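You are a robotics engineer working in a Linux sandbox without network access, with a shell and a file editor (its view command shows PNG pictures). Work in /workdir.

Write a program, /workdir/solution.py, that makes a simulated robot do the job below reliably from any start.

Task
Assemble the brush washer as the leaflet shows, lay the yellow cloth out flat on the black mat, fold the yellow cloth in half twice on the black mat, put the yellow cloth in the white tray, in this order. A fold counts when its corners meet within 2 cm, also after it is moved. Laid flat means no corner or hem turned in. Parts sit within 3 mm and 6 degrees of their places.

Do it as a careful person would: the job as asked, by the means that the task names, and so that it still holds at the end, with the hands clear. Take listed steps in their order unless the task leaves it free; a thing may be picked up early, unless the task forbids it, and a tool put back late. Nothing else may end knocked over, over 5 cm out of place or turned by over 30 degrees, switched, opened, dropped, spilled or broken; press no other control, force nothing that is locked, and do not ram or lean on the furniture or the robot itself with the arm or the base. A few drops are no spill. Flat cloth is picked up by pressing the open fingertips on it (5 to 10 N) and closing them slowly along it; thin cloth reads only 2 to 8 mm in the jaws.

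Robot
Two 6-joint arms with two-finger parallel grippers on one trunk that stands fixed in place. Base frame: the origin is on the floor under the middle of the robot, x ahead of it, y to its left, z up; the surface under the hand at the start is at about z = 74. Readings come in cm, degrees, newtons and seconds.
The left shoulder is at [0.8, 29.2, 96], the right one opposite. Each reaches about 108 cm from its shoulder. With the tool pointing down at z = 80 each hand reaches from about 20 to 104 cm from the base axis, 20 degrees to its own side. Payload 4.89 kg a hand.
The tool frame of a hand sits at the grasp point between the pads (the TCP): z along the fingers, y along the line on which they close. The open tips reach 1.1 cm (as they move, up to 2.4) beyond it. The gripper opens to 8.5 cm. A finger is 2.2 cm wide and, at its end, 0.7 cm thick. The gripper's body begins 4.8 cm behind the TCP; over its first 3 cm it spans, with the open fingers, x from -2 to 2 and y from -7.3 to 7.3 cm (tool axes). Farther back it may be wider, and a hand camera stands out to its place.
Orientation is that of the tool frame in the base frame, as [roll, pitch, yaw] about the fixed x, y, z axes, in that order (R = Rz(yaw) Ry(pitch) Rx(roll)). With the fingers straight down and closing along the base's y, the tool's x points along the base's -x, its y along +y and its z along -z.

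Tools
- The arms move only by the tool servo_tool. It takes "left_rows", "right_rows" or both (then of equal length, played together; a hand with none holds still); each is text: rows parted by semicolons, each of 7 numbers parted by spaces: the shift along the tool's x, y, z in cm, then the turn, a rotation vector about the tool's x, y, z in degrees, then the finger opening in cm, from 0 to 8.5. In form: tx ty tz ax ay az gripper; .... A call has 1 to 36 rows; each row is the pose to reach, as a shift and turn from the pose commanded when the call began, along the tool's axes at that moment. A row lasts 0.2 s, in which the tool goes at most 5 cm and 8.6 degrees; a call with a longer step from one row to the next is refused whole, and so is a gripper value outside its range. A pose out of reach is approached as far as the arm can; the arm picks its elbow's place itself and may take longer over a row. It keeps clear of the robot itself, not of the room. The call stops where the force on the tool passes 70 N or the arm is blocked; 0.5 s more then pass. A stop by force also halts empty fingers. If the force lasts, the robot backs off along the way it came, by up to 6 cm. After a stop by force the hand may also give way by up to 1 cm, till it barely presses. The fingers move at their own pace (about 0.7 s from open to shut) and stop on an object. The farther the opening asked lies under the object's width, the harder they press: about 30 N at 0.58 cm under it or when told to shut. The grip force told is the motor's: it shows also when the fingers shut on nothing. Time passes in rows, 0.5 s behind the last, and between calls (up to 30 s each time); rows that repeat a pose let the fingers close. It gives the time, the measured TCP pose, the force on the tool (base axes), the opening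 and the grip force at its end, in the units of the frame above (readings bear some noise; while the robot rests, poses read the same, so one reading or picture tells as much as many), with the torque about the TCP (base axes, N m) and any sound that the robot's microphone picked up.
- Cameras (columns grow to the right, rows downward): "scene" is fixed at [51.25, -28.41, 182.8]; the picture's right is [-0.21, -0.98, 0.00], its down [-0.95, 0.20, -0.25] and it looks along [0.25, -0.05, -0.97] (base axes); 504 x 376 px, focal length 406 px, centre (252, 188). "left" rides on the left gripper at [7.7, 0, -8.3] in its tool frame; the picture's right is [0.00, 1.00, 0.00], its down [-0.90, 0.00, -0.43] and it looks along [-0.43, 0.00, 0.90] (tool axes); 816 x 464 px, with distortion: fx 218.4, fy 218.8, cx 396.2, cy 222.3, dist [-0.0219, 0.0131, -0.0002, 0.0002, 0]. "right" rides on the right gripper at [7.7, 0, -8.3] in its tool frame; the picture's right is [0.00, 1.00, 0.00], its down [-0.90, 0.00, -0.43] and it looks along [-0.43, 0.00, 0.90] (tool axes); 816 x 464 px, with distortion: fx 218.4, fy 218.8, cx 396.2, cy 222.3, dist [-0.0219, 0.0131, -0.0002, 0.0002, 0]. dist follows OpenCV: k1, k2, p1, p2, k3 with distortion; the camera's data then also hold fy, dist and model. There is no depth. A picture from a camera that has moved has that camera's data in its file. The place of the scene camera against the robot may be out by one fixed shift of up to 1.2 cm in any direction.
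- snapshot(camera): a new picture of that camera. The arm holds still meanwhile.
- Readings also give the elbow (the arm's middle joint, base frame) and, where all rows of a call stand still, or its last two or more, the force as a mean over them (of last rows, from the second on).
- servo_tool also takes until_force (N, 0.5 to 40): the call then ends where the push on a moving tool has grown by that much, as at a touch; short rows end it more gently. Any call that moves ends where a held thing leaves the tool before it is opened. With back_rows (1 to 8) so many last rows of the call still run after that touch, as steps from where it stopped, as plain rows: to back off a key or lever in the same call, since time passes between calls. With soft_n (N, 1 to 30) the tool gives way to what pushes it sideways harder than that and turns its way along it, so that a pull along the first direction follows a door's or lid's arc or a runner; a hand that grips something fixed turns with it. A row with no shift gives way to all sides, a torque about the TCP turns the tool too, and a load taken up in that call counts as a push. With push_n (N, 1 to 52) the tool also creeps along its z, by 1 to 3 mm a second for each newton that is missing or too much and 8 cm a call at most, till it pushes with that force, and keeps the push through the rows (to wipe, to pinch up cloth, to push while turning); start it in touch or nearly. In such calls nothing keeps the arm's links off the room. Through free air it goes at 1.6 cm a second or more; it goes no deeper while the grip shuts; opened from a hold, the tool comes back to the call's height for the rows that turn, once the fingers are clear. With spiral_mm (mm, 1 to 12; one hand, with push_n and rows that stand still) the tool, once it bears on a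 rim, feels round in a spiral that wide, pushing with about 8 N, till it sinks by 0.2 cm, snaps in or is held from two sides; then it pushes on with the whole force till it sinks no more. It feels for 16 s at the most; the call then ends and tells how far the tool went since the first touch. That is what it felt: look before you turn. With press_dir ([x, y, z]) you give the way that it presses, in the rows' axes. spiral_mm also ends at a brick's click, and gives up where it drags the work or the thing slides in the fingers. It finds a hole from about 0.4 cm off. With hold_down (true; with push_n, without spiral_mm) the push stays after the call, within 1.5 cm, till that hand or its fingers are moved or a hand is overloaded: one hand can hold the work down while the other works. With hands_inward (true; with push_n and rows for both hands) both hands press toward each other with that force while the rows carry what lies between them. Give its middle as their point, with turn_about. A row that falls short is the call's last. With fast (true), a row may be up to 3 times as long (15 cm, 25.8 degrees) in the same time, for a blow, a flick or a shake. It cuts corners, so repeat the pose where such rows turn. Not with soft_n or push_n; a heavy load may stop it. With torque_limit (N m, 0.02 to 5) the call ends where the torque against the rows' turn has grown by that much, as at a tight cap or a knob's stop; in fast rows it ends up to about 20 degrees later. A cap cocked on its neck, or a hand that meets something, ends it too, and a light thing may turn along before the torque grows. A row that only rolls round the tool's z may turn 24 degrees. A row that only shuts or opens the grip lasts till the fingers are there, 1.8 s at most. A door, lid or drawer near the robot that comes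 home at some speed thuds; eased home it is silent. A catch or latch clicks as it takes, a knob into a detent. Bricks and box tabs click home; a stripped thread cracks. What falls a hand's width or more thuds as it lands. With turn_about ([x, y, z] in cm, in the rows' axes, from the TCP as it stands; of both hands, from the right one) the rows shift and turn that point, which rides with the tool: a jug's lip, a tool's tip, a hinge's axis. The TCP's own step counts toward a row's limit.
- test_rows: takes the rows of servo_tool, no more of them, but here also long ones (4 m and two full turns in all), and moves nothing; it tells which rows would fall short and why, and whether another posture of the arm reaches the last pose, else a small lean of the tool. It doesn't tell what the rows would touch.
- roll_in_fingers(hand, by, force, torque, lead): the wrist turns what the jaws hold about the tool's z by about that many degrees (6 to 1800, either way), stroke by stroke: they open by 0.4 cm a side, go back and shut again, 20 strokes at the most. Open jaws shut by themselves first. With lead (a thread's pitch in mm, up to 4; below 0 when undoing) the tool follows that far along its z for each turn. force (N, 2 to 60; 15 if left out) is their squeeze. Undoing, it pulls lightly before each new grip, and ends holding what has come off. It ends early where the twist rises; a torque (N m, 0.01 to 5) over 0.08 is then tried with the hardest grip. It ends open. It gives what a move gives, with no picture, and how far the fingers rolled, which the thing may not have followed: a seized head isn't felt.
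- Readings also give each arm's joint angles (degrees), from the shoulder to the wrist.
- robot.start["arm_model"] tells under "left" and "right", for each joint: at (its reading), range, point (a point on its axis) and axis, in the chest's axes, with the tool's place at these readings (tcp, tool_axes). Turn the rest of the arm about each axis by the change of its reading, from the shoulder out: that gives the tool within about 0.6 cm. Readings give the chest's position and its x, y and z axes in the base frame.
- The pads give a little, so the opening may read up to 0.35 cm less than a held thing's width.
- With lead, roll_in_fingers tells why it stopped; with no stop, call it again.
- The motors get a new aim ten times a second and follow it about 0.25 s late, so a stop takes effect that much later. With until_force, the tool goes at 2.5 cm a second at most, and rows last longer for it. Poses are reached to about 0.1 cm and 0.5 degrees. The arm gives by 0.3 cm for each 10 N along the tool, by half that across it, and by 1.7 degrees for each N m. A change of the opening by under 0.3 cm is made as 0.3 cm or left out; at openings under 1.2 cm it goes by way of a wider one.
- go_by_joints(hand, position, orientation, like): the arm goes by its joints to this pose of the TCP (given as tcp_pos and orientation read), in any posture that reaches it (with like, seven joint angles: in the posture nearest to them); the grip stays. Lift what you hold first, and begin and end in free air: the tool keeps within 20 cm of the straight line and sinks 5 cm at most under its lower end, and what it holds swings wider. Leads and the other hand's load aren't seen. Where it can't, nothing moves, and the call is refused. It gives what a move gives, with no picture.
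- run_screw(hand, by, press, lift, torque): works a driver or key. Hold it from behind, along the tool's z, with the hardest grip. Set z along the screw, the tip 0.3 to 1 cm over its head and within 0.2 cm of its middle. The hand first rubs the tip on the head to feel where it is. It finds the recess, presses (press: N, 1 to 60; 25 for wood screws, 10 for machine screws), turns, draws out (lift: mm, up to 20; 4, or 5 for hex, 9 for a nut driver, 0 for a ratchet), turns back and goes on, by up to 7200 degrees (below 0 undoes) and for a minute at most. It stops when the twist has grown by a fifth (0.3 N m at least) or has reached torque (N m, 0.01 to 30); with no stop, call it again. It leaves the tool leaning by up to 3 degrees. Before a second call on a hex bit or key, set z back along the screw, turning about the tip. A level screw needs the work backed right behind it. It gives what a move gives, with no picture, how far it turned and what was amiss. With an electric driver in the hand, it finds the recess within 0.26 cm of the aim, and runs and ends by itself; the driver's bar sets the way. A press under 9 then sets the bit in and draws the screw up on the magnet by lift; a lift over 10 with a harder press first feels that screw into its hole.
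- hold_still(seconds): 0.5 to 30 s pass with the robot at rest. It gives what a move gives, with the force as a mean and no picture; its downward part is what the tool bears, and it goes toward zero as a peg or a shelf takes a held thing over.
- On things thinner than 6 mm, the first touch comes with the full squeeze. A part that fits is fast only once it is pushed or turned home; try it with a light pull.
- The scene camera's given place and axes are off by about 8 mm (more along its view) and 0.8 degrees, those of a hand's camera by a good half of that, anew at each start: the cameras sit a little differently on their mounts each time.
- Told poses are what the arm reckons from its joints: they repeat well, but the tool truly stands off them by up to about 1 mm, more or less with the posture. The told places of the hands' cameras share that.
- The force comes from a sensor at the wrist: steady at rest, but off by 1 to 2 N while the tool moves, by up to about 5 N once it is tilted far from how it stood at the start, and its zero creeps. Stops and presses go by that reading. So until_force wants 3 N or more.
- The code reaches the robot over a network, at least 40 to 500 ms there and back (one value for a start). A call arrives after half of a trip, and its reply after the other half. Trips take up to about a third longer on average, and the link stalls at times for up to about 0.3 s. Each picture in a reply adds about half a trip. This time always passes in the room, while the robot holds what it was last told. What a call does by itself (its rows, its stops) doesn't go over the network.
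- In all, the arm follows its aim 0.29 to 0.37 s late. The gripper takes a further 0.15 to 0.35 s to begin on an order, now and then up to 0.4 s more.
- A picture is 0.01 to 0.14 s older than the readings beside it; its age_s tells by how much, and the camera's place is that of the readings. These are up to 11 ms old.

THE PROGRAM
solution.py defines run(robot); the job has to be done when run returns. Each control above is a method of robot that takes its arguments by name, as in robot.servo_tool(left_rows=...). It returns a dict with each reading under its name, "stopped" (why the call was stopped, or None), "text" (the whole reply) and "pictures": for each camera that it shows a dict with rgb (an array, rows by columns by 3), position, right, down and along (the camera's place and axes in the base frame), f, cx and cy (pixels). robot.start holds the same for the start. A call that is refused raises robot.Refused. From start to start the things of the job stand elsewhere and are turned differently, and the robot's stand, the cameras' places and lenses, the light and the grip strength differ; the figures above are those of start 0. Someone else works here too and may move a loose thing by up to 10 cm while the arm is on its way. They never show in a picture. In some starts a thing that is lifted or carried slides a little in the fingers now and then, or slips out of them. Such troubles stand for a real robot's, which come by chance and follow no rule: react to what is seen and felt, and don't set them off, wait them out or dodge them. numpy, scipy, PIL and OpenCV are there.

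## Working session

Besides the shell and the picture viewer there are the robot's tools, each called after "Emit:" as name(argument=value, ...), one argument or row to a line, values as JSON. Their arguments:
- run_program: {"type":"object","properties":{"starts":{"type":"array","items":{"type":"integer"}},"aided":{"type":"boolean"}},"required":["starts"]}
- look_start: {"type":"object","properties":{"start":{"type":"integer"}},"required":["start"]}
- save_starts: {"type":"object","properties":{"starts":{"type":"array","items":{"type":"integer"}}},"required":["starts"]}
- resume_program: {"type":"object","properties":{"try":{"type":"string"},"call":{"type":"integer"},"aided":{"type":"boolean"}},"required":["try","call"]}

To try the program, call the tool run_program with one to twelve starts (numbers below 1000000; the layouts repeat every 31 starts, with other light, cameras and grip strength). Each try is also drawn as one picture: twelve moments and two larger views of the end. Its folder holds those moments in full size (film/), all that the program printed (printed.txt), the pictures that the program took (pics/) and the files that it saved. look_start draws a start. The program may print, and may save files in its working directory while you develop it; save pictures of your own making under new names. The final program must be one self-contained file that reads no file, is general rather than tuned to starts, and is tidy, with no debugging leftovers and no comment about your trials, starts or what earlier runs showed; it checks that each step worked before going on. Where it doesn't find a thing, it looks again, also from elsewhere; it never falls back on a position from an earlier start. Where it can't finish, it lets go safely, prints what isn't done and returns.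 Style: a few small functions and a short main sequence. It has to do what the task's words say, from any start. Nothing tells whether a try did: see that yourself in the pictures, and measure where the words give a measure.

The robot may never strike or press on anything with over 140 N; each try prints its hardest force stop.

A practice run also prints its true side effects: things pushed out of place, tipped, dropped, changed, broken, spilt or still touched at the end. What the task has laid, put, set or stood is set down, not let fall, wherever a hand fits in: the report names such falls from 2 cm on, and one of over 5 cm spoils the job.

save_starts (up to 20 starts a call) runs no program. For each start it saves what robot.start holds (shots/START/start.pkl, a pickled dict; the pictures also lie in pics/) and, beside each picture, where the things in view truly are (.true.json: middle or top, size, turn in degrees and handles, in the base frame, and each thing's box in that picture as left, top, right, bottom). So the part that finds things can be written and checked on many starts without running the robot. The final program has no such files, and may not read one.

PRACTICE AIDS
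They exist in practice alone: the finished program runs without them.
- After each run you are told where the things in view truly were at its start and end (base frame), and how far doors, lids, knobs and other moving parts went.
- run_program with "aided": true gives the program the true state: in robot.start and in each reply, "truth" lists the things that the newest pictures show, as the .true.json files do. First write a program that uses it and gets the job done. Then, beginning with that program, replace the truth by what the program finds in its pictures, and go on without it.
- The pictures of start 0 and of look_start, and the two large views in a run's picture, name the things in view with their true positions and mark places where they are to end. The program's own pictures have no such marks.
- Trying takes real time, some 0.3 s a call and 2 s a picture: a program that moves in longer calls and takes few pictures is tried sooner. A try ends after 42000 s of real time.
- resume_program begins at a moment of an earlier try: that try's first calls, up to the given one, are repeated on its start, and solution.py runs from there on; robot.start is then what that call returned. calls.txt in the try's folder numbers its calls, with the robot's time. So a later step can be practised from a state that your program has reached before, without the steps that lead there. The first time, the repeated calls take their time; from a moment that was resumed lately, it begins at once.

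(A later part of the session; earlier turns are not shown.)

View /workdir/viz/scenes0.png

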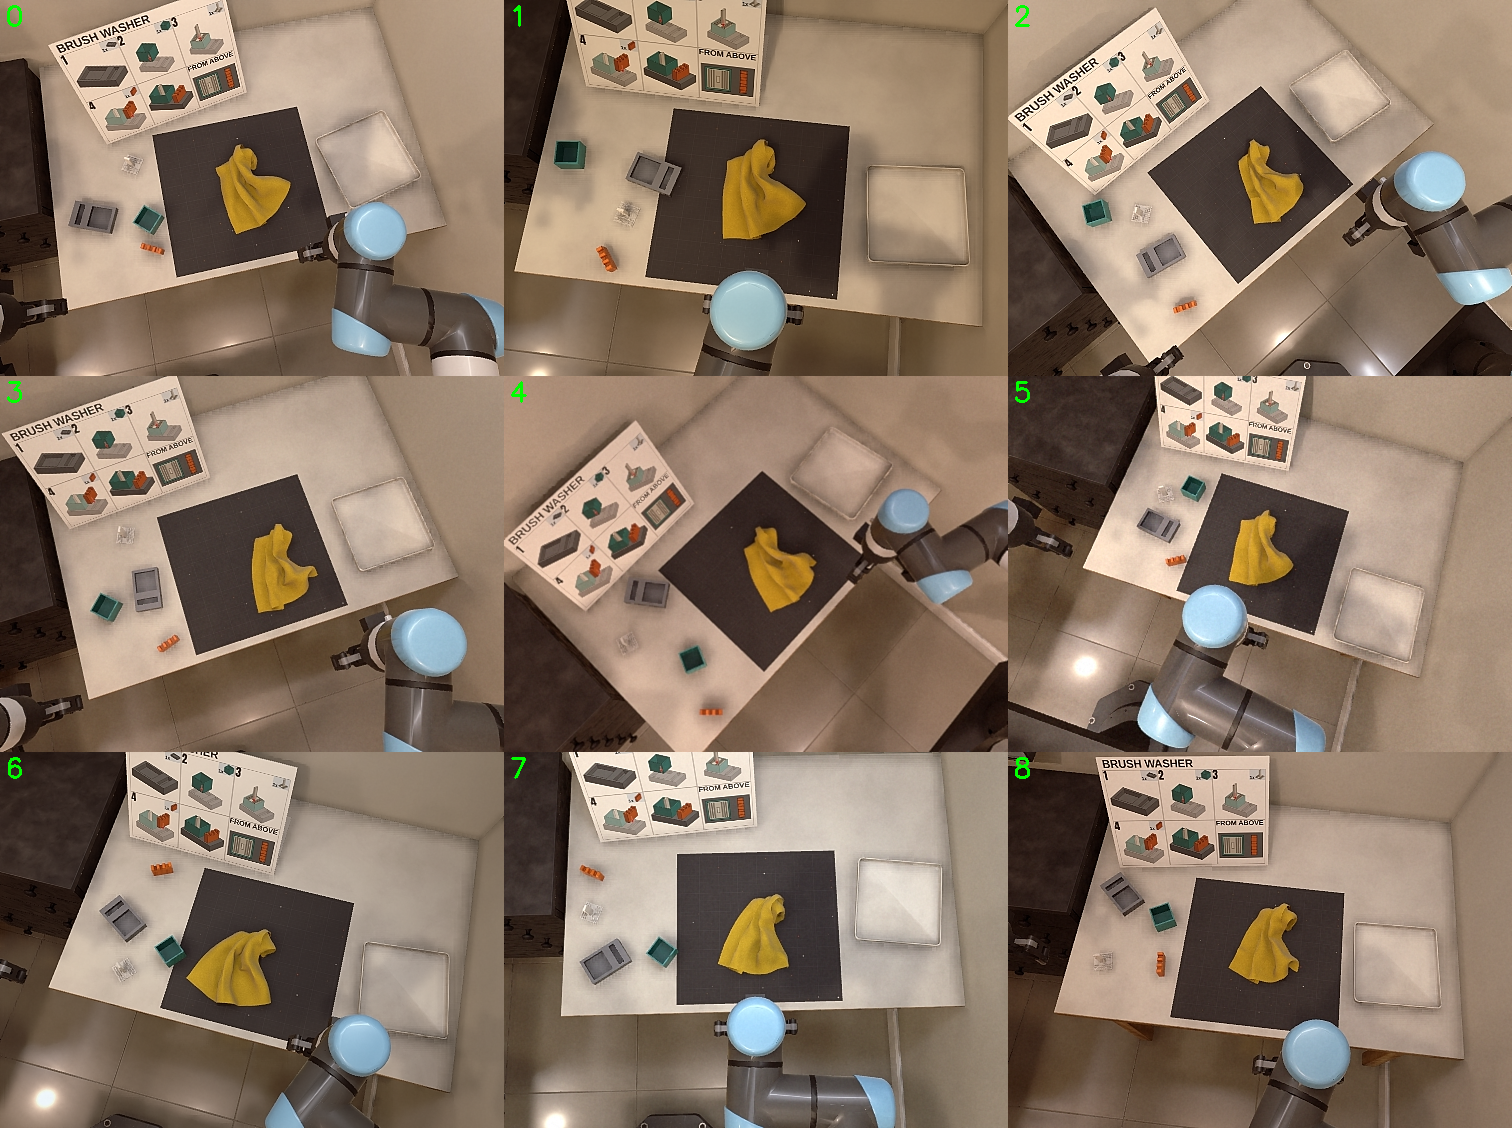

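View /workdir/viz/scenes1.png

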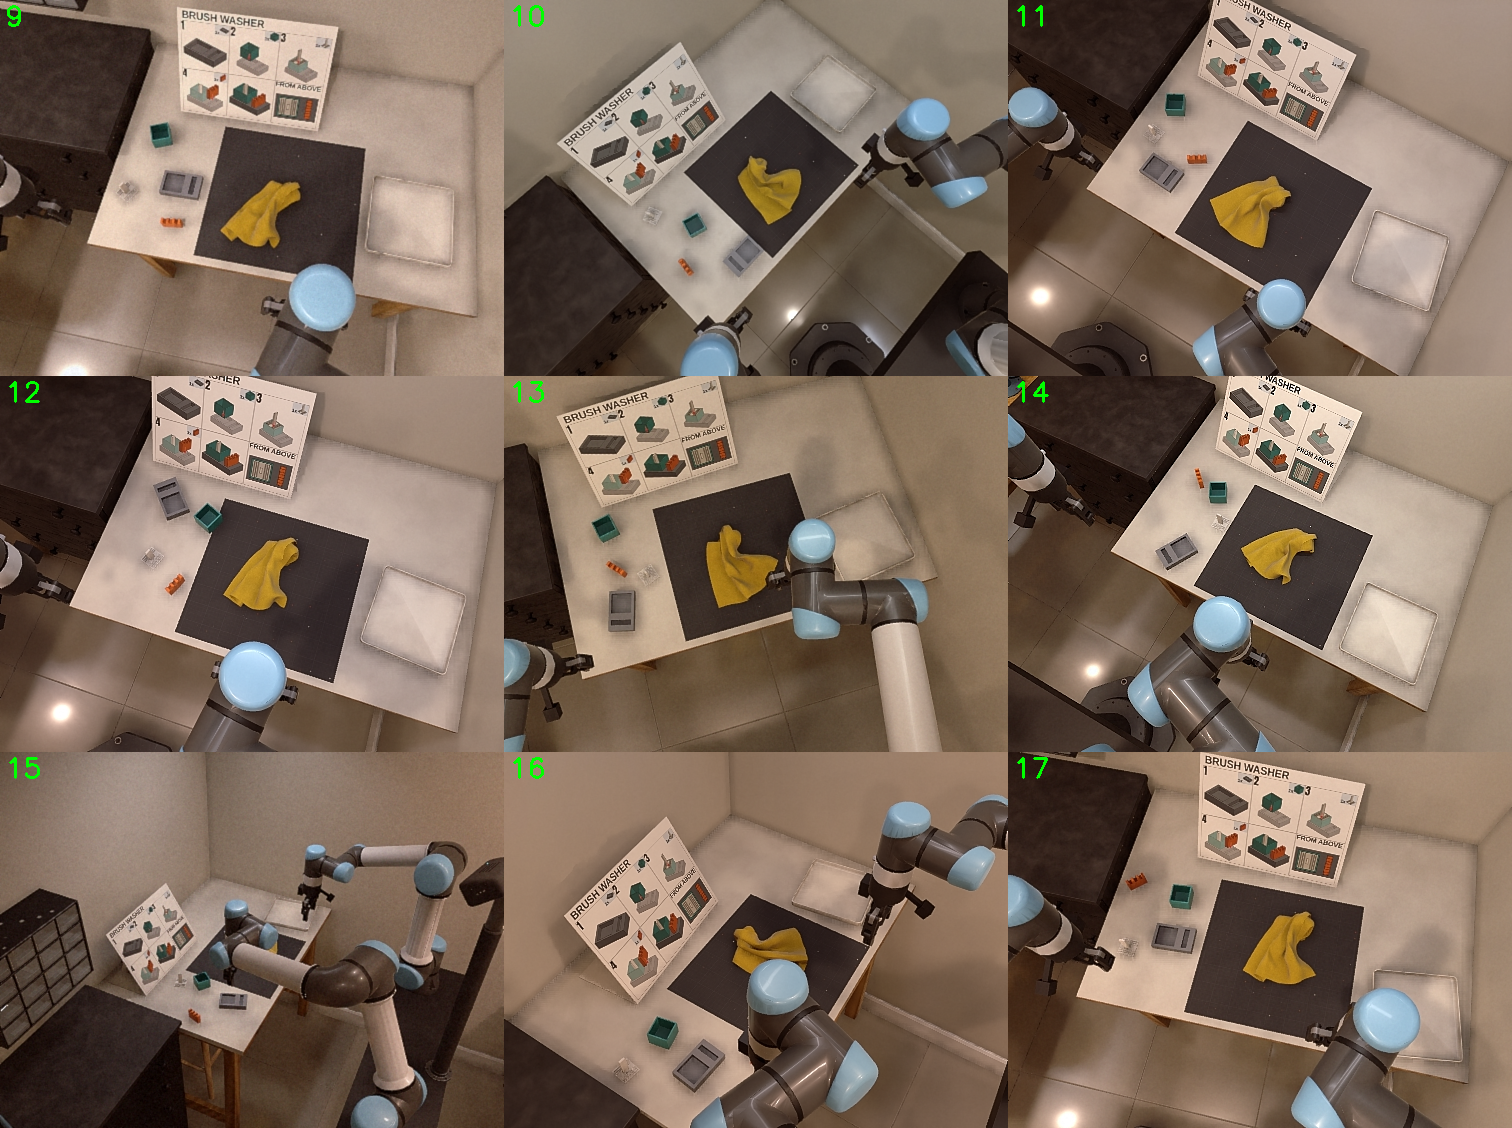

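View /workdir/viz/scenes2.png

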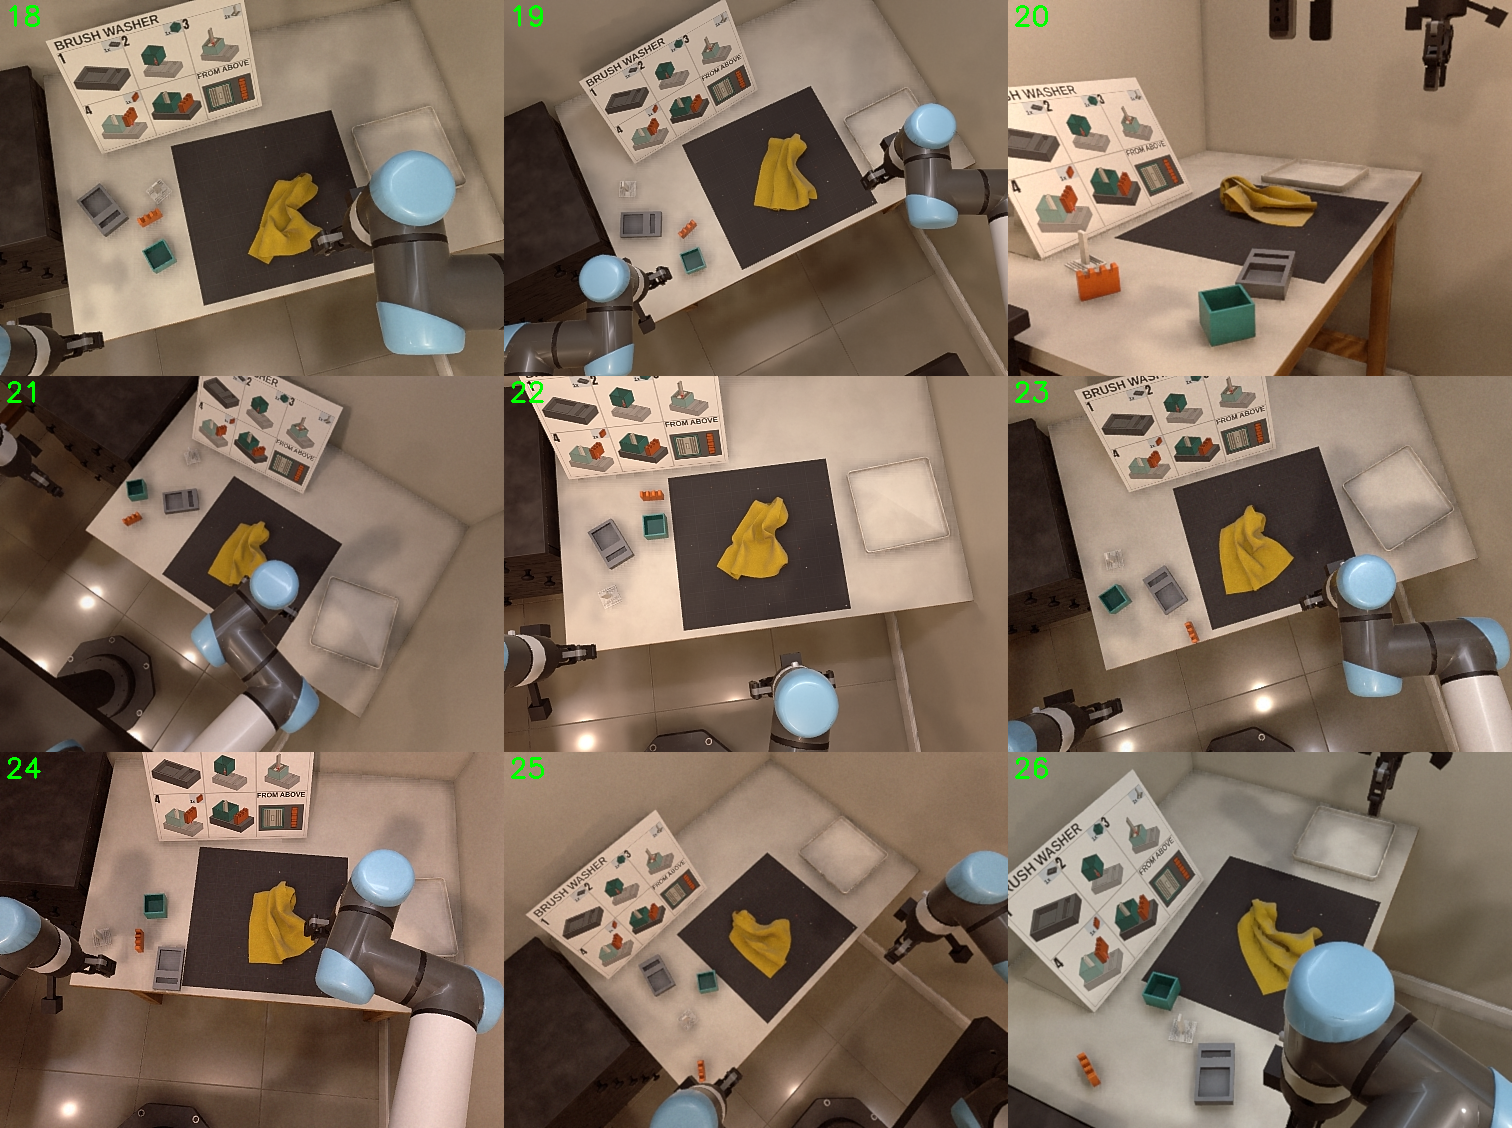

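```bash
cd /workdir; cat > summ2.py <<'E'
import pickle, json, numpy as np, cv2
for i in range(31):
    s=pickle.load(open(f'shots/{i}/start.pkl','rb'))
    th={}
    for c in ['scene','left','right']:
        for t in json.load(open(f'shots/{i}/pics/000_{c}.true.json'))['things']:
            th.setdefault(t['name']+('T' if 'top' in t else ''),t)
    o=f"{i:2d} L{np.round(s['left_tcp_pos']).astype(int)} R{np.round(s['right_tcp_pos']).astype(int)} "
    for k,n in [('brush washer base','B'),('rinsing tank','T'),('scrubbing plate','P'),('notched brush rest','R')]:
        t=th.get(k)
        o+=f"{n}({t['centre'][0]:.0f},{t['centre'][1]:.0f},{t['yaw']:.0f},t{t['tilt']}) " if t else n+'? '
    t=th['black matT']; o+=f"mat{t['top']} {t['yaw']}"
    t=th['white trayT']; o+=f" tray{t['top'][:2]} {t['yaw']}"
    print(o)
E
python3 summ2.py
```

```text
 0 L[ 56   8 109] R[ 56 -47 101] B(79,7,68,t0) T(75,-8,-132,t0) P(91,-5,149,t0) R(67,-7,-28,t0) mat[78.8, -32.7, 74.2] -90.0 tray[79.1, -68.6] -78.0
 1 L[ 55   9 108] R[ 55 -37 105] B(82,-10,-105,t1) T(84,10,6,t0) P(72,-5,167,t0) R(62,-3,-53,t0) mat[78.8, -32.7, 74.2] -90.0 tray[79.1, -69.6] -86.0
 2 L[ 55   9 105] R[ 50 -39 105] B(77,-1,80,t0) T(97,5,-111,t0) P(90,-4,-139,t0) R(63,2,159,t0) mat[78.8, -32.7, 74.2] -90.0 tray[81.1, -69.1] -96.0
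 3 L[ 55  12 105] R[ 47 -46 107] B(79,-4,172,t0) T(78,7,46,t0) P(96,-2,-111,t0) R(64,-6,18,t0) mat[78.8, -32.7, 74.2] -90.0 tray[77.0, -70.5] -90.0
 4 L[56 59 99] R[ 57 -43 100] B(96,-5,36,t0) T(74,-1,67,t0) P(90,7,-108,t0) R(62,4,134,t0) mat[78.8, -32.7, 74.2] -90.0 tray[81.1, -68.4] -83.0
 5 L[ 56   7 109] R[ 51 -34 108] B(76,0,-98,t0) T(90,-6,172,t0) P(86,2,32,t0) R(67,-9,32,t0) mat[78.8, -32.7, 74.2] -90.0 tray[70.3, -69.5] -90.0
 6 L[ 55  12 106] R[ 56 -50  99] B(79,5,57,t0) T(73,-10,-130,t2) P(66,0,-42,t0) R(95,-1,25,t0) mat[78.8, -32.7, 74.2] -90.0 tray[78.5, -69.9] -84.0
 7 L[ 44  53 101] R[ 52 -31 109] B(70,6,-58,t0) T(72,-8,53,t2) P(83,10,-110,t0) R(93,10,156,t0) mat[78.8, -32.7, 74.2] -90.0 tray[84.0, -69.4] -96.0
 8 L[ 62  14 102] R[ 46 -41 104] B(91,7,47,t0) T(85,-5,118,t0) P(71,8,12,t0) R(72,-7,98,t0) mat[78.8, -32.7, 74.2] -90.0 tray[78.9, -67.7] -88.0
 9 L[ 55  12 105] R[ 46 -40 103] B(77,-4,-89,t0) T(91,6,-158,t0) P(73,11,62,t0) R(66,-4,7,t0) mat[78.8, -32.7, 74.2] -90.0 tray[78.7, -66.9] -91.0
10 L[ 55   9 102] R[ 56 -43  99] B(66,-6,90,t0) T(83,-2,-106,t0) P(95,5,-68,t0) R(76,8,83,t0) mat[78.8, -32.7, 74.2] -90.0 tray[82.2, -67.7] -87.0
11 L[ 60  11 100] R[ 52 -47 106] B(72,1,-94,t0) T(91,9,119,t0) P(81,10,174,t0) R(80,-6,-148,t0) mat[78.8, -32.7, 74.2] -90.0 tray[84.1, -69.5] -81.0
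12 L[ 56   7 106] R[ 52 -36 105] B(94,2,41,t0) T(91,-10,65,t2) P(76,1,-109,t0) R(70,-8,-113,t0) mat[78.8, -32.7, 74.2] -90.0 tray[80.5, -69.0] -95.0
13 L[ 55  11 106] R[ 61 -42 106] B(72,3,167,t0) T(96,2,-77,t0) P(80,-6,-69,t0) R(83,2,-48,t0) mat[78.8, -32.7, 74.2] -90.0 tray[73.1, -67.8] -82.0
14 L[ 55   8 103] R[ 45 -41 100] B(66,-7,150,t0) T(89,-8,-153,t0) P(81,-14,180,t0) R(91,0,134,t0) mat[78.8, -37.7, 74.2] -90.0 tray[72.1, -73.2] -90.0
15 L[ 64   8 101] R[ 55 -40 100] B(71,-3,-158,t0) T(88,-7,53,t0) P(96,-4,108,t0) R(81,11,72,t0) mat[78.8, -32.7, 74.2] -90.0 tray[73.0, -70.0] -83.0
16 L[ 55   9 106] R[ 54 -34 104] B(78,2,-96,t0) T(90,0,101,t0) P(92,12,172,t0) R(70,-8,37,t0) mat[78.8, -32.7, 74.2] -90.0 tray[76.5, -68.2] -82.0
17 L[ 60   5 101] R[ 55 -49 104] B(78,-4,-87,t0) T(90,-3,-85,t0) P(73,8,179,t0) R(92,12,-137,t0) mat[78.8, -32.7, 74.2] -90.0 tray[70.8, -70.3] -83.0
18 L[ 55   9 100] R[ 60 -40 109] B(86,7,-153,t0) T(72,-4,-163,t0) P(88,-7,-150,t0) R(81,-4,16,t0) mat[78.8, -32.7, 74.2] -90.0 tray[81.7, -67.8] -87.0
19 L[ 61   5 102] R[ 59 -53 108] B(82,3,-115,t0) T(67,-6,-5,t0) P(94,2,64,t0) R(75,-8,20,t0) mat[78.8, -37.7, 74.2] -90.0 tray[74.2, -72.8] -89.0
20 L[ 56   5 109] R[ 50 -38 101] B(67,-9,-75,t1) T(65,5,-132,t0) P(95,-1,76,t0) R(86,5,149,t0) mat[78.8, -32.7, 74.2] -90.0 tray[80.7, -66.8] -92.0
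21 L[ 61  14 106] R[ 67 -44 100] B(81,-3,-48,t0) T(76,11,-136,t0) P(96,4,142,t0) R(68,6,63,t0) mat[78.8, -32.7, 74.2] -90.0 tray[79.6, -68.9] -76.0
22 L[ 56   1 102] R[ 46 -39 101] B(83,-1,-155,t0) T(86,-13,-91,t0) P(70,1,19,t0) R(94,-13,176,t0) mat[78.8, -37.7, 74.2] -90.0 tray[83.6, -74.7] -86.0
23 L[ 55  11 103] R[ 63 -40 100] B(77,-3,18,t0) T(79,10,110,t0) P(89,8,-94,t0) R(65,-7,98,t0) mat[83.8, -32.7, 74.2] -90.0 tray[83.3, -69.1] -75.0
24 L[ 56   3 102] R[ 66 -46 104] B(63,-8,-179,t0) T(79,-2,-82,t0) P(70,11,108,t0) R(69,0,97,t0) mat[78.8, -32.7, 74.2] -90.0 tray[81.8, -70.2] -83.0
25 L[ 55   9 106] R[ 49 -41 108] B(93,1,-14,t0) T(80,-8,-124,t0) P(76,4,176,t0) R(63,10,-126,t0) mat[78.8, -32.7, 74.2] -90.0 tray[79.3, -70.5] -93.0
26 L[ 55  10 102] R[ 64 -49 106] B(75,0,-65,t0) T(92,-10,-173,t3) P(85,-5,-164,t0) R(96,10,-121,t0) mat[78.8, -32.7, 74.2] -90.0 tray[73.2, -69.8] -88.0
27 L[ 55  11 102] R[ 49 -47 105] B(77,-4,-87,t0) T(86,11,82,t0) P(68,-4,-58,t0) R(88,-3,-26,t0) mat[78.8, -32.7, 74.2] -90.0 tray[82.9, -68.5] -87.0
28 L[ 55  11 104] R[ 55 -55 100] B(77,-8,-106,t1) T(67,10,-83,t0) P(84,4,8,t0) R(60,-2,-125,t0) mat[78.8, -32.7, 74.2] -90.0 tray[78.5, -68.9] -103.0
29 L[ 55  12 109] R[ 47 -39 101] B(85,6,-83,t0) T(76,-1,15,t0) P(96,-10,-36,t3) R(85,-7,-80,t0) mat[78.8, -32.7, 74.2] -90.0 tray[83.7, -69.9] -93.0
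30 L[ 55  10 102] R[ 55 -39 102] B(78,-7,-92,t0) T(98,2,46,t0) P(76,4,-57,t0) R(90,-10,21,t0) mat[78.8, -37.7, 74.2] -90.0 tray[77.1, -74.4] -104.0
```

```bash
cd /workdir; mkdir -p dev; cat > dev/motion0.py <<'E'
import time
import numpy as np
import cv2
from scipy.spatial.transform import Rotation as Rot

def down(yaw=0.0, lean=0.0):
    """Tool pointing down; yaw 0: camera on the robot's side, lean tips the fingers away from the camera side."""
    return Rot.from_euler('z', yaw, degrees=True) * Rot.from_euler('y', -lean, degrees=True) * Rot.from_euler('xyz', [180, 0, 180], degrees=True)

class Rig:
    def __init__(s, robot):
        s.robot = robot; s.r = dict(robot.start); s.grip = {h: min(8.5, max(0, s.r[h+'_grip_width'])) for h in ('left','right')}
    def pos(s, h): return np.array(s.r[h+'_tcp_pos'], float)
    def rot(s, h): return Rot.from_euler('xyz', s.r[h+'_orientation'], degrees=True)
    def take(s, r):
        s.r.update(r); s.r['stopped'] = r.get('stopped'); return r
    def rows(s, h, poses):
        p0, R0 = s.pos(h), s.rot(h)
        return '; '.join(' '.join('%.3f' % v for v in [*R0.inv().apply(p - p0), *(R0.inv()*R).as_rotvec(degrees=True), g]) for p, R, g in poses)
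    def move(s, goals, step=4.0, turn=8.0, hold=0, **kw):
        n = 1; G = {}
        for h, g in goals.items():
            p, R, w = (list(g) + [None, None])[:3]
            p = s.pos(h) if p is None else np.array(p, float); R = s.rot(h) if R is None else R
            if w is not None: s.grip[h] = w
            rv = (s.rot(h).inv()*R).as_rotvec()
            G[h] = (s.pos(h), p, s.rot(h), rv)
            n = max(n, int(np.ceil(np.linalg.norm(p - s.pos(h))/step)), int(np.ceil(np.degrees(np.linalg.norm(rv))/turn)))
        ts = list(np.arange(1, n+1)/n) + [1]*hold
        for k in range(0, len(ts), 36):
            a = {h+'_rows': s.rows(h, [(p0+(p-p0)*t, R0*Rot.from_rotvec(rv*t), s.grip[h]) for t in ts[k:k+36]]) for h, (p0, p, R0, rv) in G.items()}
            r = s.take(s.robot.servo_tool(**a, **kw))
            if r['stopped']: print('stopped', r['stopped']); break
        return r
    def snap(s, c):
        return s.robot.snapshot(camera=c)['pictures'][c]
E
cat dev/motion0.py > solution.py; cat >> solution.py <<'E'

def run(robot):
    g = Rig(robot)
    t=time.time()
    r = g.move({'left': ([80,-8,105], down(0,35))})
    print(r['text'], list(r.keys()), list(r['pictures'].keys()), time.time()-t)
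    r = robot.snapshot(camera='left'); print(r['text'], list(r.keys()), time.time()-t)
    for p,R in [([92,-5,100],down(0,40)),([92,-18,100],down(0,40)),([95,-5,91],down(0,40)),([95,-15,91],down(0,40)),([95,-25,91],down(0,40)),([80,0,105],down(0,-25)),([77,6,86],down(0,0)),([74,-7,86],down(0,0)),([90,-5,85],down(0,0)),([67,-7,86],down(0,0)),([72,-7,86],down(0,-25)),([76,6,84],down(0,-25)),([86,-5,86],down(0,-25))]:
        r=g.move({'left': (p,R)})
        print(g.pos('left'), r['left_orientation'], r['left_joint angles'], r['time_s'], time.time()-t)
        g.snap('left')
E
```

```text
(no output)
```

Emit:
run_program(
  starts=[0],
  aided=true,
)

```text
start 0: the program ran to its end; ended at 27 s after 28 calls; force stops 0; side effects: none; picture: runs/003_start0/film.png
truly, at the start (base frame, cm): brush washer base middle [78.7, 6.7, 75.1], turned 68.0 degrees; rinsing tank middle [74.6, -7.5, 76.2], turned -132.0 degrees; scrubbing plate middle [91.3, -5.1, 76.9], turned 149.0 degrees; notched brush rest middle [67.1, -7.3, 76.0], turned -28.0 degrees; yellow cloth middle [80.0, -34.7, 75.9], its own corners [[78.6, -31.5, 74.5], [85.7, -35.6, 74.3], [76.1, -45.2, 74.3], [66.5, -29.0, 74.3]], 32% lying open; black mat top [78.8, -32.7, 74.2], turned -90.0 degrees; white tray top [79.1, -68.6, 74.4], turned -78.0 degrees; white tray middle [79.1, -68.6, 75.0], turned -78.0 degrees
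truly, at the end (base frame, cm): brush washer base middle [78.7, 6.7, 75.1], turned 68.0 degrees; rinsing tank middle [74.6, -7.5, 76.2], turned -132.0 degrees; scrubbing plate middle [91.3, -5.1, 76.9], turned 149.0 degrees; notched brush rest middle [67.1, -7.3, 76.0], turned -28.0 degrees; yellow cloth middle [80.0, -34.7, 75.9], its own corners [[78.6, -31.5, 74.5], [85.7, -35.6, 74.3], [76.1, -45.2, 74.3], [66.5, -29.0, 74.3]], 32% lying open; black mat top [78.8, -32.7, 74.2], turned -90.0 degrees; white tray top [79.1, -68.6, 74.4], turned -78.0 degrees; brush washer leaflet middle [111.7, -18.1, 87.3], turned -80.0 degrees; white tray middle [79.1, -68.6, 75.0], turned -78.0 degrees
eft_joint angles: [29.9, 44.7, 0.0, 54.9, 130.6, 106.6, 25.6]
left_elbow: [31.51, 26.49, 126.19]
right_tcp_pos: [55.53, -46.66, 100.6]
right_orientation: [180.0, 0.1, 180.0]
right_ft_force: [0.4, 0.2, 0.2]
right_moment: [-0.02, 0.04, 0.01]
right_grip_width: 8.51
right_grasp_force: 0.0
right_joint angles: [-21.0, 1.6, 0.0, 108.9, 110.5, 90.0, -21.0]
right_elbow: [7.4, -41.8, 138.5]
left joints allow a turn about the tool's z of: [200.0, -150.0]
chest position: [-0.01, 0.02, 96.0]
chest axes: [[1.0, -0.0001, 0.0002], [0.0001, 1.0, -0.0001], [-0.0002, 0.0001, 1.0]] ['stopped', 'text', 'time_s', 'left_tcp_pos', 'left_orientation', 'left_ft_force', 'left_moment', 'left_grip_width', 'left_grasp_force', 'left_joint angles', 'left_elbow', 'right_tcp_pos', 'right_orientation', 'right_ft_force', 'right_moment', 'right_grip_width', 'right_grasp_force', 'right_joint angles', 'right_elbow', "left joints allow a turn about the tool's z of", 'chest position', 'chest axes', 'truth', 'pictures'] [] 15.3667733669281
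taken ['stopped', 'text', 'taken', 'truth', 'pictures'] 18.172293186187744
[ 91.99  -5.03 100.11] [-179.8, 40.1, 179.9] [24.5, 59.8, 0.0, 37.2, 134.5, 105.3, 19.2] 4.1 28.17252206802368
[ 91.99 -12.6   99.88] [179.6, 40.3, 179.5] [29.2, 77.6, 0.0, 1.7, 115.7, 108.5, 22.8] 6.4 43.9937047958374
[94.9  -5.07 91.01] [-179.8, 40.1, 180.0] [23.8, 69.1, 0.0, 32.3, 139.1, 104.9, 18.7] 9.0 53.15489888191223
[ 94.93 -10.7   90.91] [-180.0, 39.9, 180.0] [27.2, 83.7, 0.0, 2.2, 122.5, 107.1, 21.5] 10.5 59.261879444122314
[ 94.86 -10.9   90.98] [-179.9, 40.0, 180.0] [27.3, 84.2, 0.0, 1.1, 122.1, 107.1, 21.6] 11.6 64.07525181770325
[90.8  -7.96 94.54] [-179.8, 23.6, -179.8] [25.1, 77.1, 0.0, 1.9, 100.6, 99.6, 23.3] 13.1 68.76591324806213
[76.97  5.99 86.04] [-179.8, 0.2, 179.8] [17.2, 48.3, 0.0, 62.7, 111.2, 89.8, 16.9] 15.3 73.62154698371887
[74.   -7.04 85.96] [-180.0, 0.0, 179.7] [26.6, 55.2, 0.0, 49.7, 104.9, 90.0, 26.3] 17.2 82.1538417339325
[84.18 -5.57 85.27] [180.0, -0.1, -179.8] [22.9, 79.7, 0.0, 1.7, 81.2, 90.0, 23.1] 19.0 91.52378726005554
[67.01 -6.97 85.99] [179.9, -0.2, -179.8] [28.9, 46.7, 0.0, 65.7, 112.2, 90.0, 29.1] 21.8 104.67565822601318
[71.92 -6.95 86.02] [-179.6, -24.6, 179.7] [24.2, 76.9, 0.0, 4.0, 58.3, 79.9, 22.0] 23.9 116.24118661880493
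[76.11  5.98 84.07] [179.9, -25.3, -180.0] [15.4, 66.5, 0.0, 27.8, 69.7, 83.6, 13.9] 25.6 127.35187649726868
[77.86  3.89 84.37] [179.8, -25.0, -180.0] [16.4, 79.0, 0.0, 1.8, 56.7, 83.3, 15.0] 27.0 134.33835554122925
```

```bash
cd /workdir; ls runs/003_start0 runs/003_start0/pics runs/003_start0/film; cat runs/003_start0/calls.txt | cut -c1-200 | head -10; head -30 runs/003_start0/printed.txt
```

```text
runs/003_start0:
calls.txt
film
film.png
pics
printed.txt
solution.py

runs/003_start0/film:
00_0s.png
01_0s.png
02_6s.png
03_6s.png
04_12s.png
05_12s.png
06_17s.png
07_17s.png
08_24s.png
09_24s.png
10_27s.png
11_27s.png

runs/003_start0/pics:
000_left.json
000_left.png
000_right.json
000_right.png
000_scene.json
000_scene.png
002_left.json
002_left.png
004_left.json
004_left.png
007_left.json
007_left.png
009_left.json
009_left.png
011_left.json
011_left.png
014_left.json
014_left.png
016_left.json
016_left.png
018_left.json
018_left.png
021_left.json
021_left.png
023_left.json
023_left.png
025_left.json
025_left.png
028_left.json
028_left.png
030_left.json
030_left.png
032_left.json
032_left.png
1 2.3 s servo_tool
2 2.5 s snapshot
3 4.1 s servo_tool
4 4.2 s snapshot
5 6.4 s servo_tool
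6 6.6 s snapshot
7 9.0 s servo_tool
8 9.1 s snapshot
9 10.5 s servo_tool
10 10.7 s snapshot
time_s: 2.3
left_tcp_pos: [79.96, -8.02, 105.03]
left_orientation: [-179.8, 34.8, -179.6]
left_ft_force: [-0.3, 0.6, 0.4]
left_moment: [-0.07, -0.02, -0.05]
left_grip_width: 8.51
left_grasp_force: 0.0
left_joint angles: [29.9, 44.7, 0.0, 54.9, 130.6, 106.6, 25.6]
left_elbow: [31.51, 26.49, 126.19]
right_tcp_pos: [55.53, -46.66, 100.6]
right_orientation: [180.0, 0.1, 180.0]
right_ft_force: [0.4, 0.2, 0.2]
right_moment: [-0.02, 0.04, 0.01]
right_grip_width: 8.51
right_grasp_force: 0.0
right_joint angles: [-21.0, 1.6, 0.0, 108.9, 110.5, 90.0, -21.0]
right_elbow: [7.4, -41.8, 138.5]
left joints allow a turn about the tool's z of: [200.0, -150.0]
chest position: [-0.01, 0.02, 96.0]
chest axes: [[1.0, -0.0001, 0.0002], [0.0001, 1.0, -0.0001], [-0.0002, 0.0001, 1.0]] ['stopped', 'text', 'time_s', 'left_tcp_pos', 'left_orientation', 'left_ft_force', 'left_moment', 'left_grip_width', 'left_grasp_force', 'left_joint angles', 'left_elbow', 'right_tcp_pos', 'right_orientation', 'right_ft_force', 'right_moment', 'right_grip_width', 'right_grasp_force', 'right_joint angles', 'right_elbow', "left joints allow a turn about the tool's z of", 'chest position', 'chest axes', 'truth', 'pictures'] [] 15.3667733669281
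taken ['stopped', 'text', 'taken', 'truth', 'pictures'] 18.172293186187744
[ 91.99  -5.03 100.11] [-179.8, 40.1, 179.9] [24.5, 59.8, 0.0, 37.2, 134.5, 105.3, 19.2] 4.1 28.17252206802368
[ 91.99 -12.6   99.88] [179.6, 40.3, 179.5] [29.2, 77.6, 0.0, 1.7, 115.7, 108.5, 22.8] 6.4 43.9937047958374
[94.9  -5.07 91.01] [-179.8, 40.1, 180.0] [23.8, 69.1, 0.0, 32.3, 139.1, 104.9, 18.7] 9.0 53.15489888191223
[ 94.93 -10.7   90.91] [-180.0, 39.9, 180.0] [27.2, 83.7, 0.0, 2.2, 122.5, 107.1, 21.5] 10.5 59.261879444122314
[ 94.86 -10.9   90.98] [-179.9, 40.0, 180.0] [27.3, 84.2, 0.0, 1.1, 122.1, 107.1, 21.6] 11.6 64.07525181770325
[90.8  -7.96 94.54] [-179.8, 23.6, -179.8] [25.1, 77.1, 0.0, 1.9, 100.6, 99.6, 23.3] 13.1 68.76591324806213
[76.97  5.99 86.04] [-179.8, 0.2, 179.8] [17.2, 48.3, 0.0, 62.7, 111.2, 89.8, 16.9] 15.3 73.62154698371887
[74.   -7.04 85.96] [-180.0, 0.0, 179.7] [26.6, 55.2, 0.0, 49.7, 104.9, 90.0, 26.3] 17.2 82.1538417339325
[84.18 -5.57 85.27] [180.0, -0.1, -179.8] [22.9, 79.7, 0.0, 1.7, 81.2, 90.0, 23.1] 19.0 91.52378726005554
```

View /workdir/runs/003_start0/film.png

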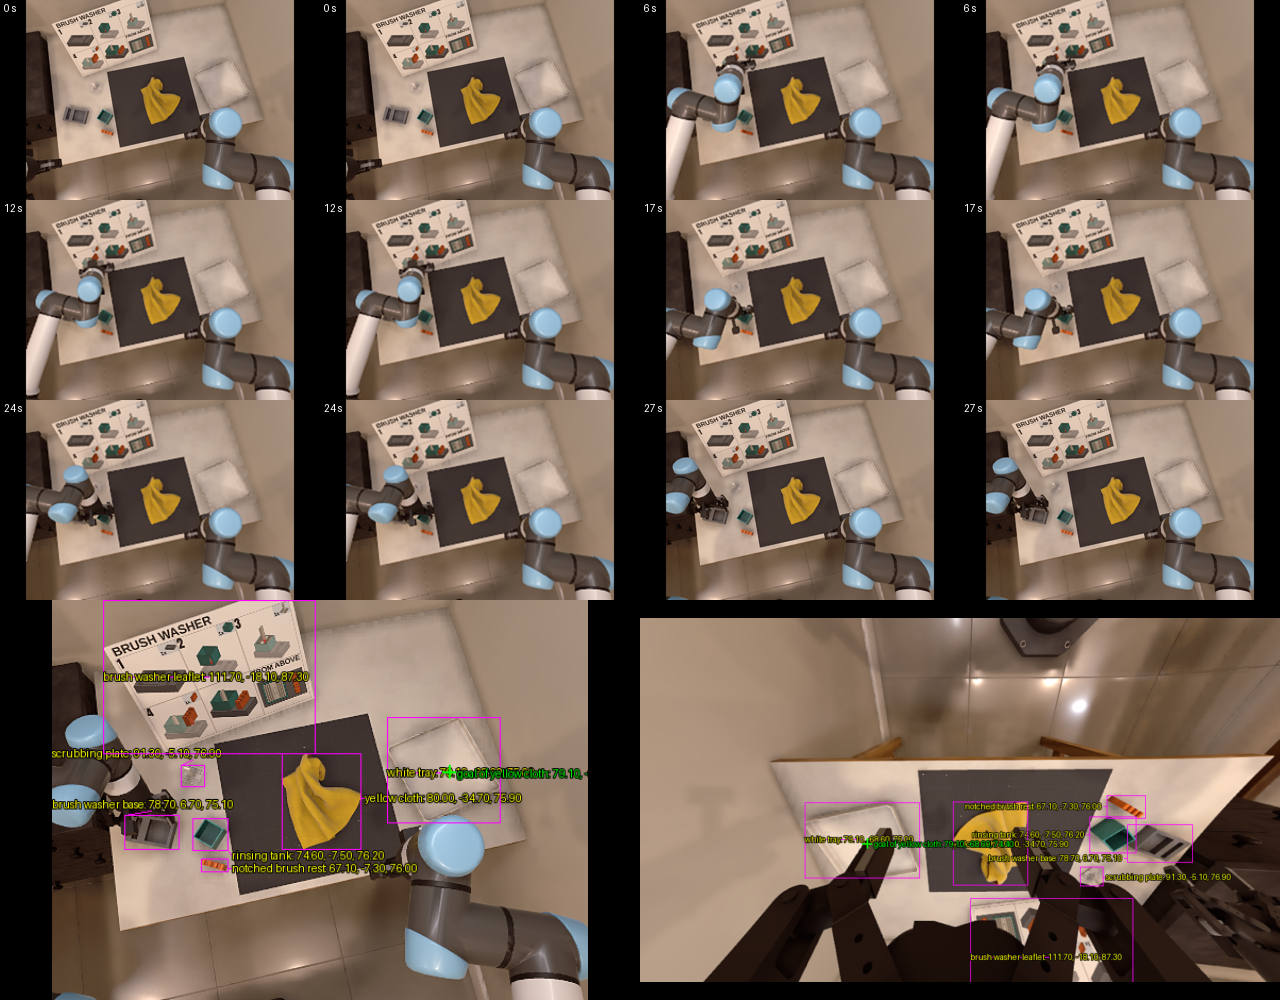

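```bash
cd /workdir; python3 -c "
import cv2,numpy as np
d='runs/003_start0/pics/'
ims=[cv2.rotate(cv2.imread(d+f'{k:03d}_left.png'),cv2.ROTATE_180) for k in (2,4,7,9,11,14)]
cv2.imwrite('viz/a.png',np.vstack([np.hstack(ims[k*2:k*2+2]) for k in range(3)]))
ims=[cv2.rotate(cv2.imread(d+f'{k:03d}_left.png'),cv2.ROTATE_180) for k in (18,21,23,25,28,32)]
cv2.imwrite('viz/b.png',np.vstack([np.hstack(ims[k*2:k*2+2]) for k in range(3)]))
"
```

```text
(no output)
```

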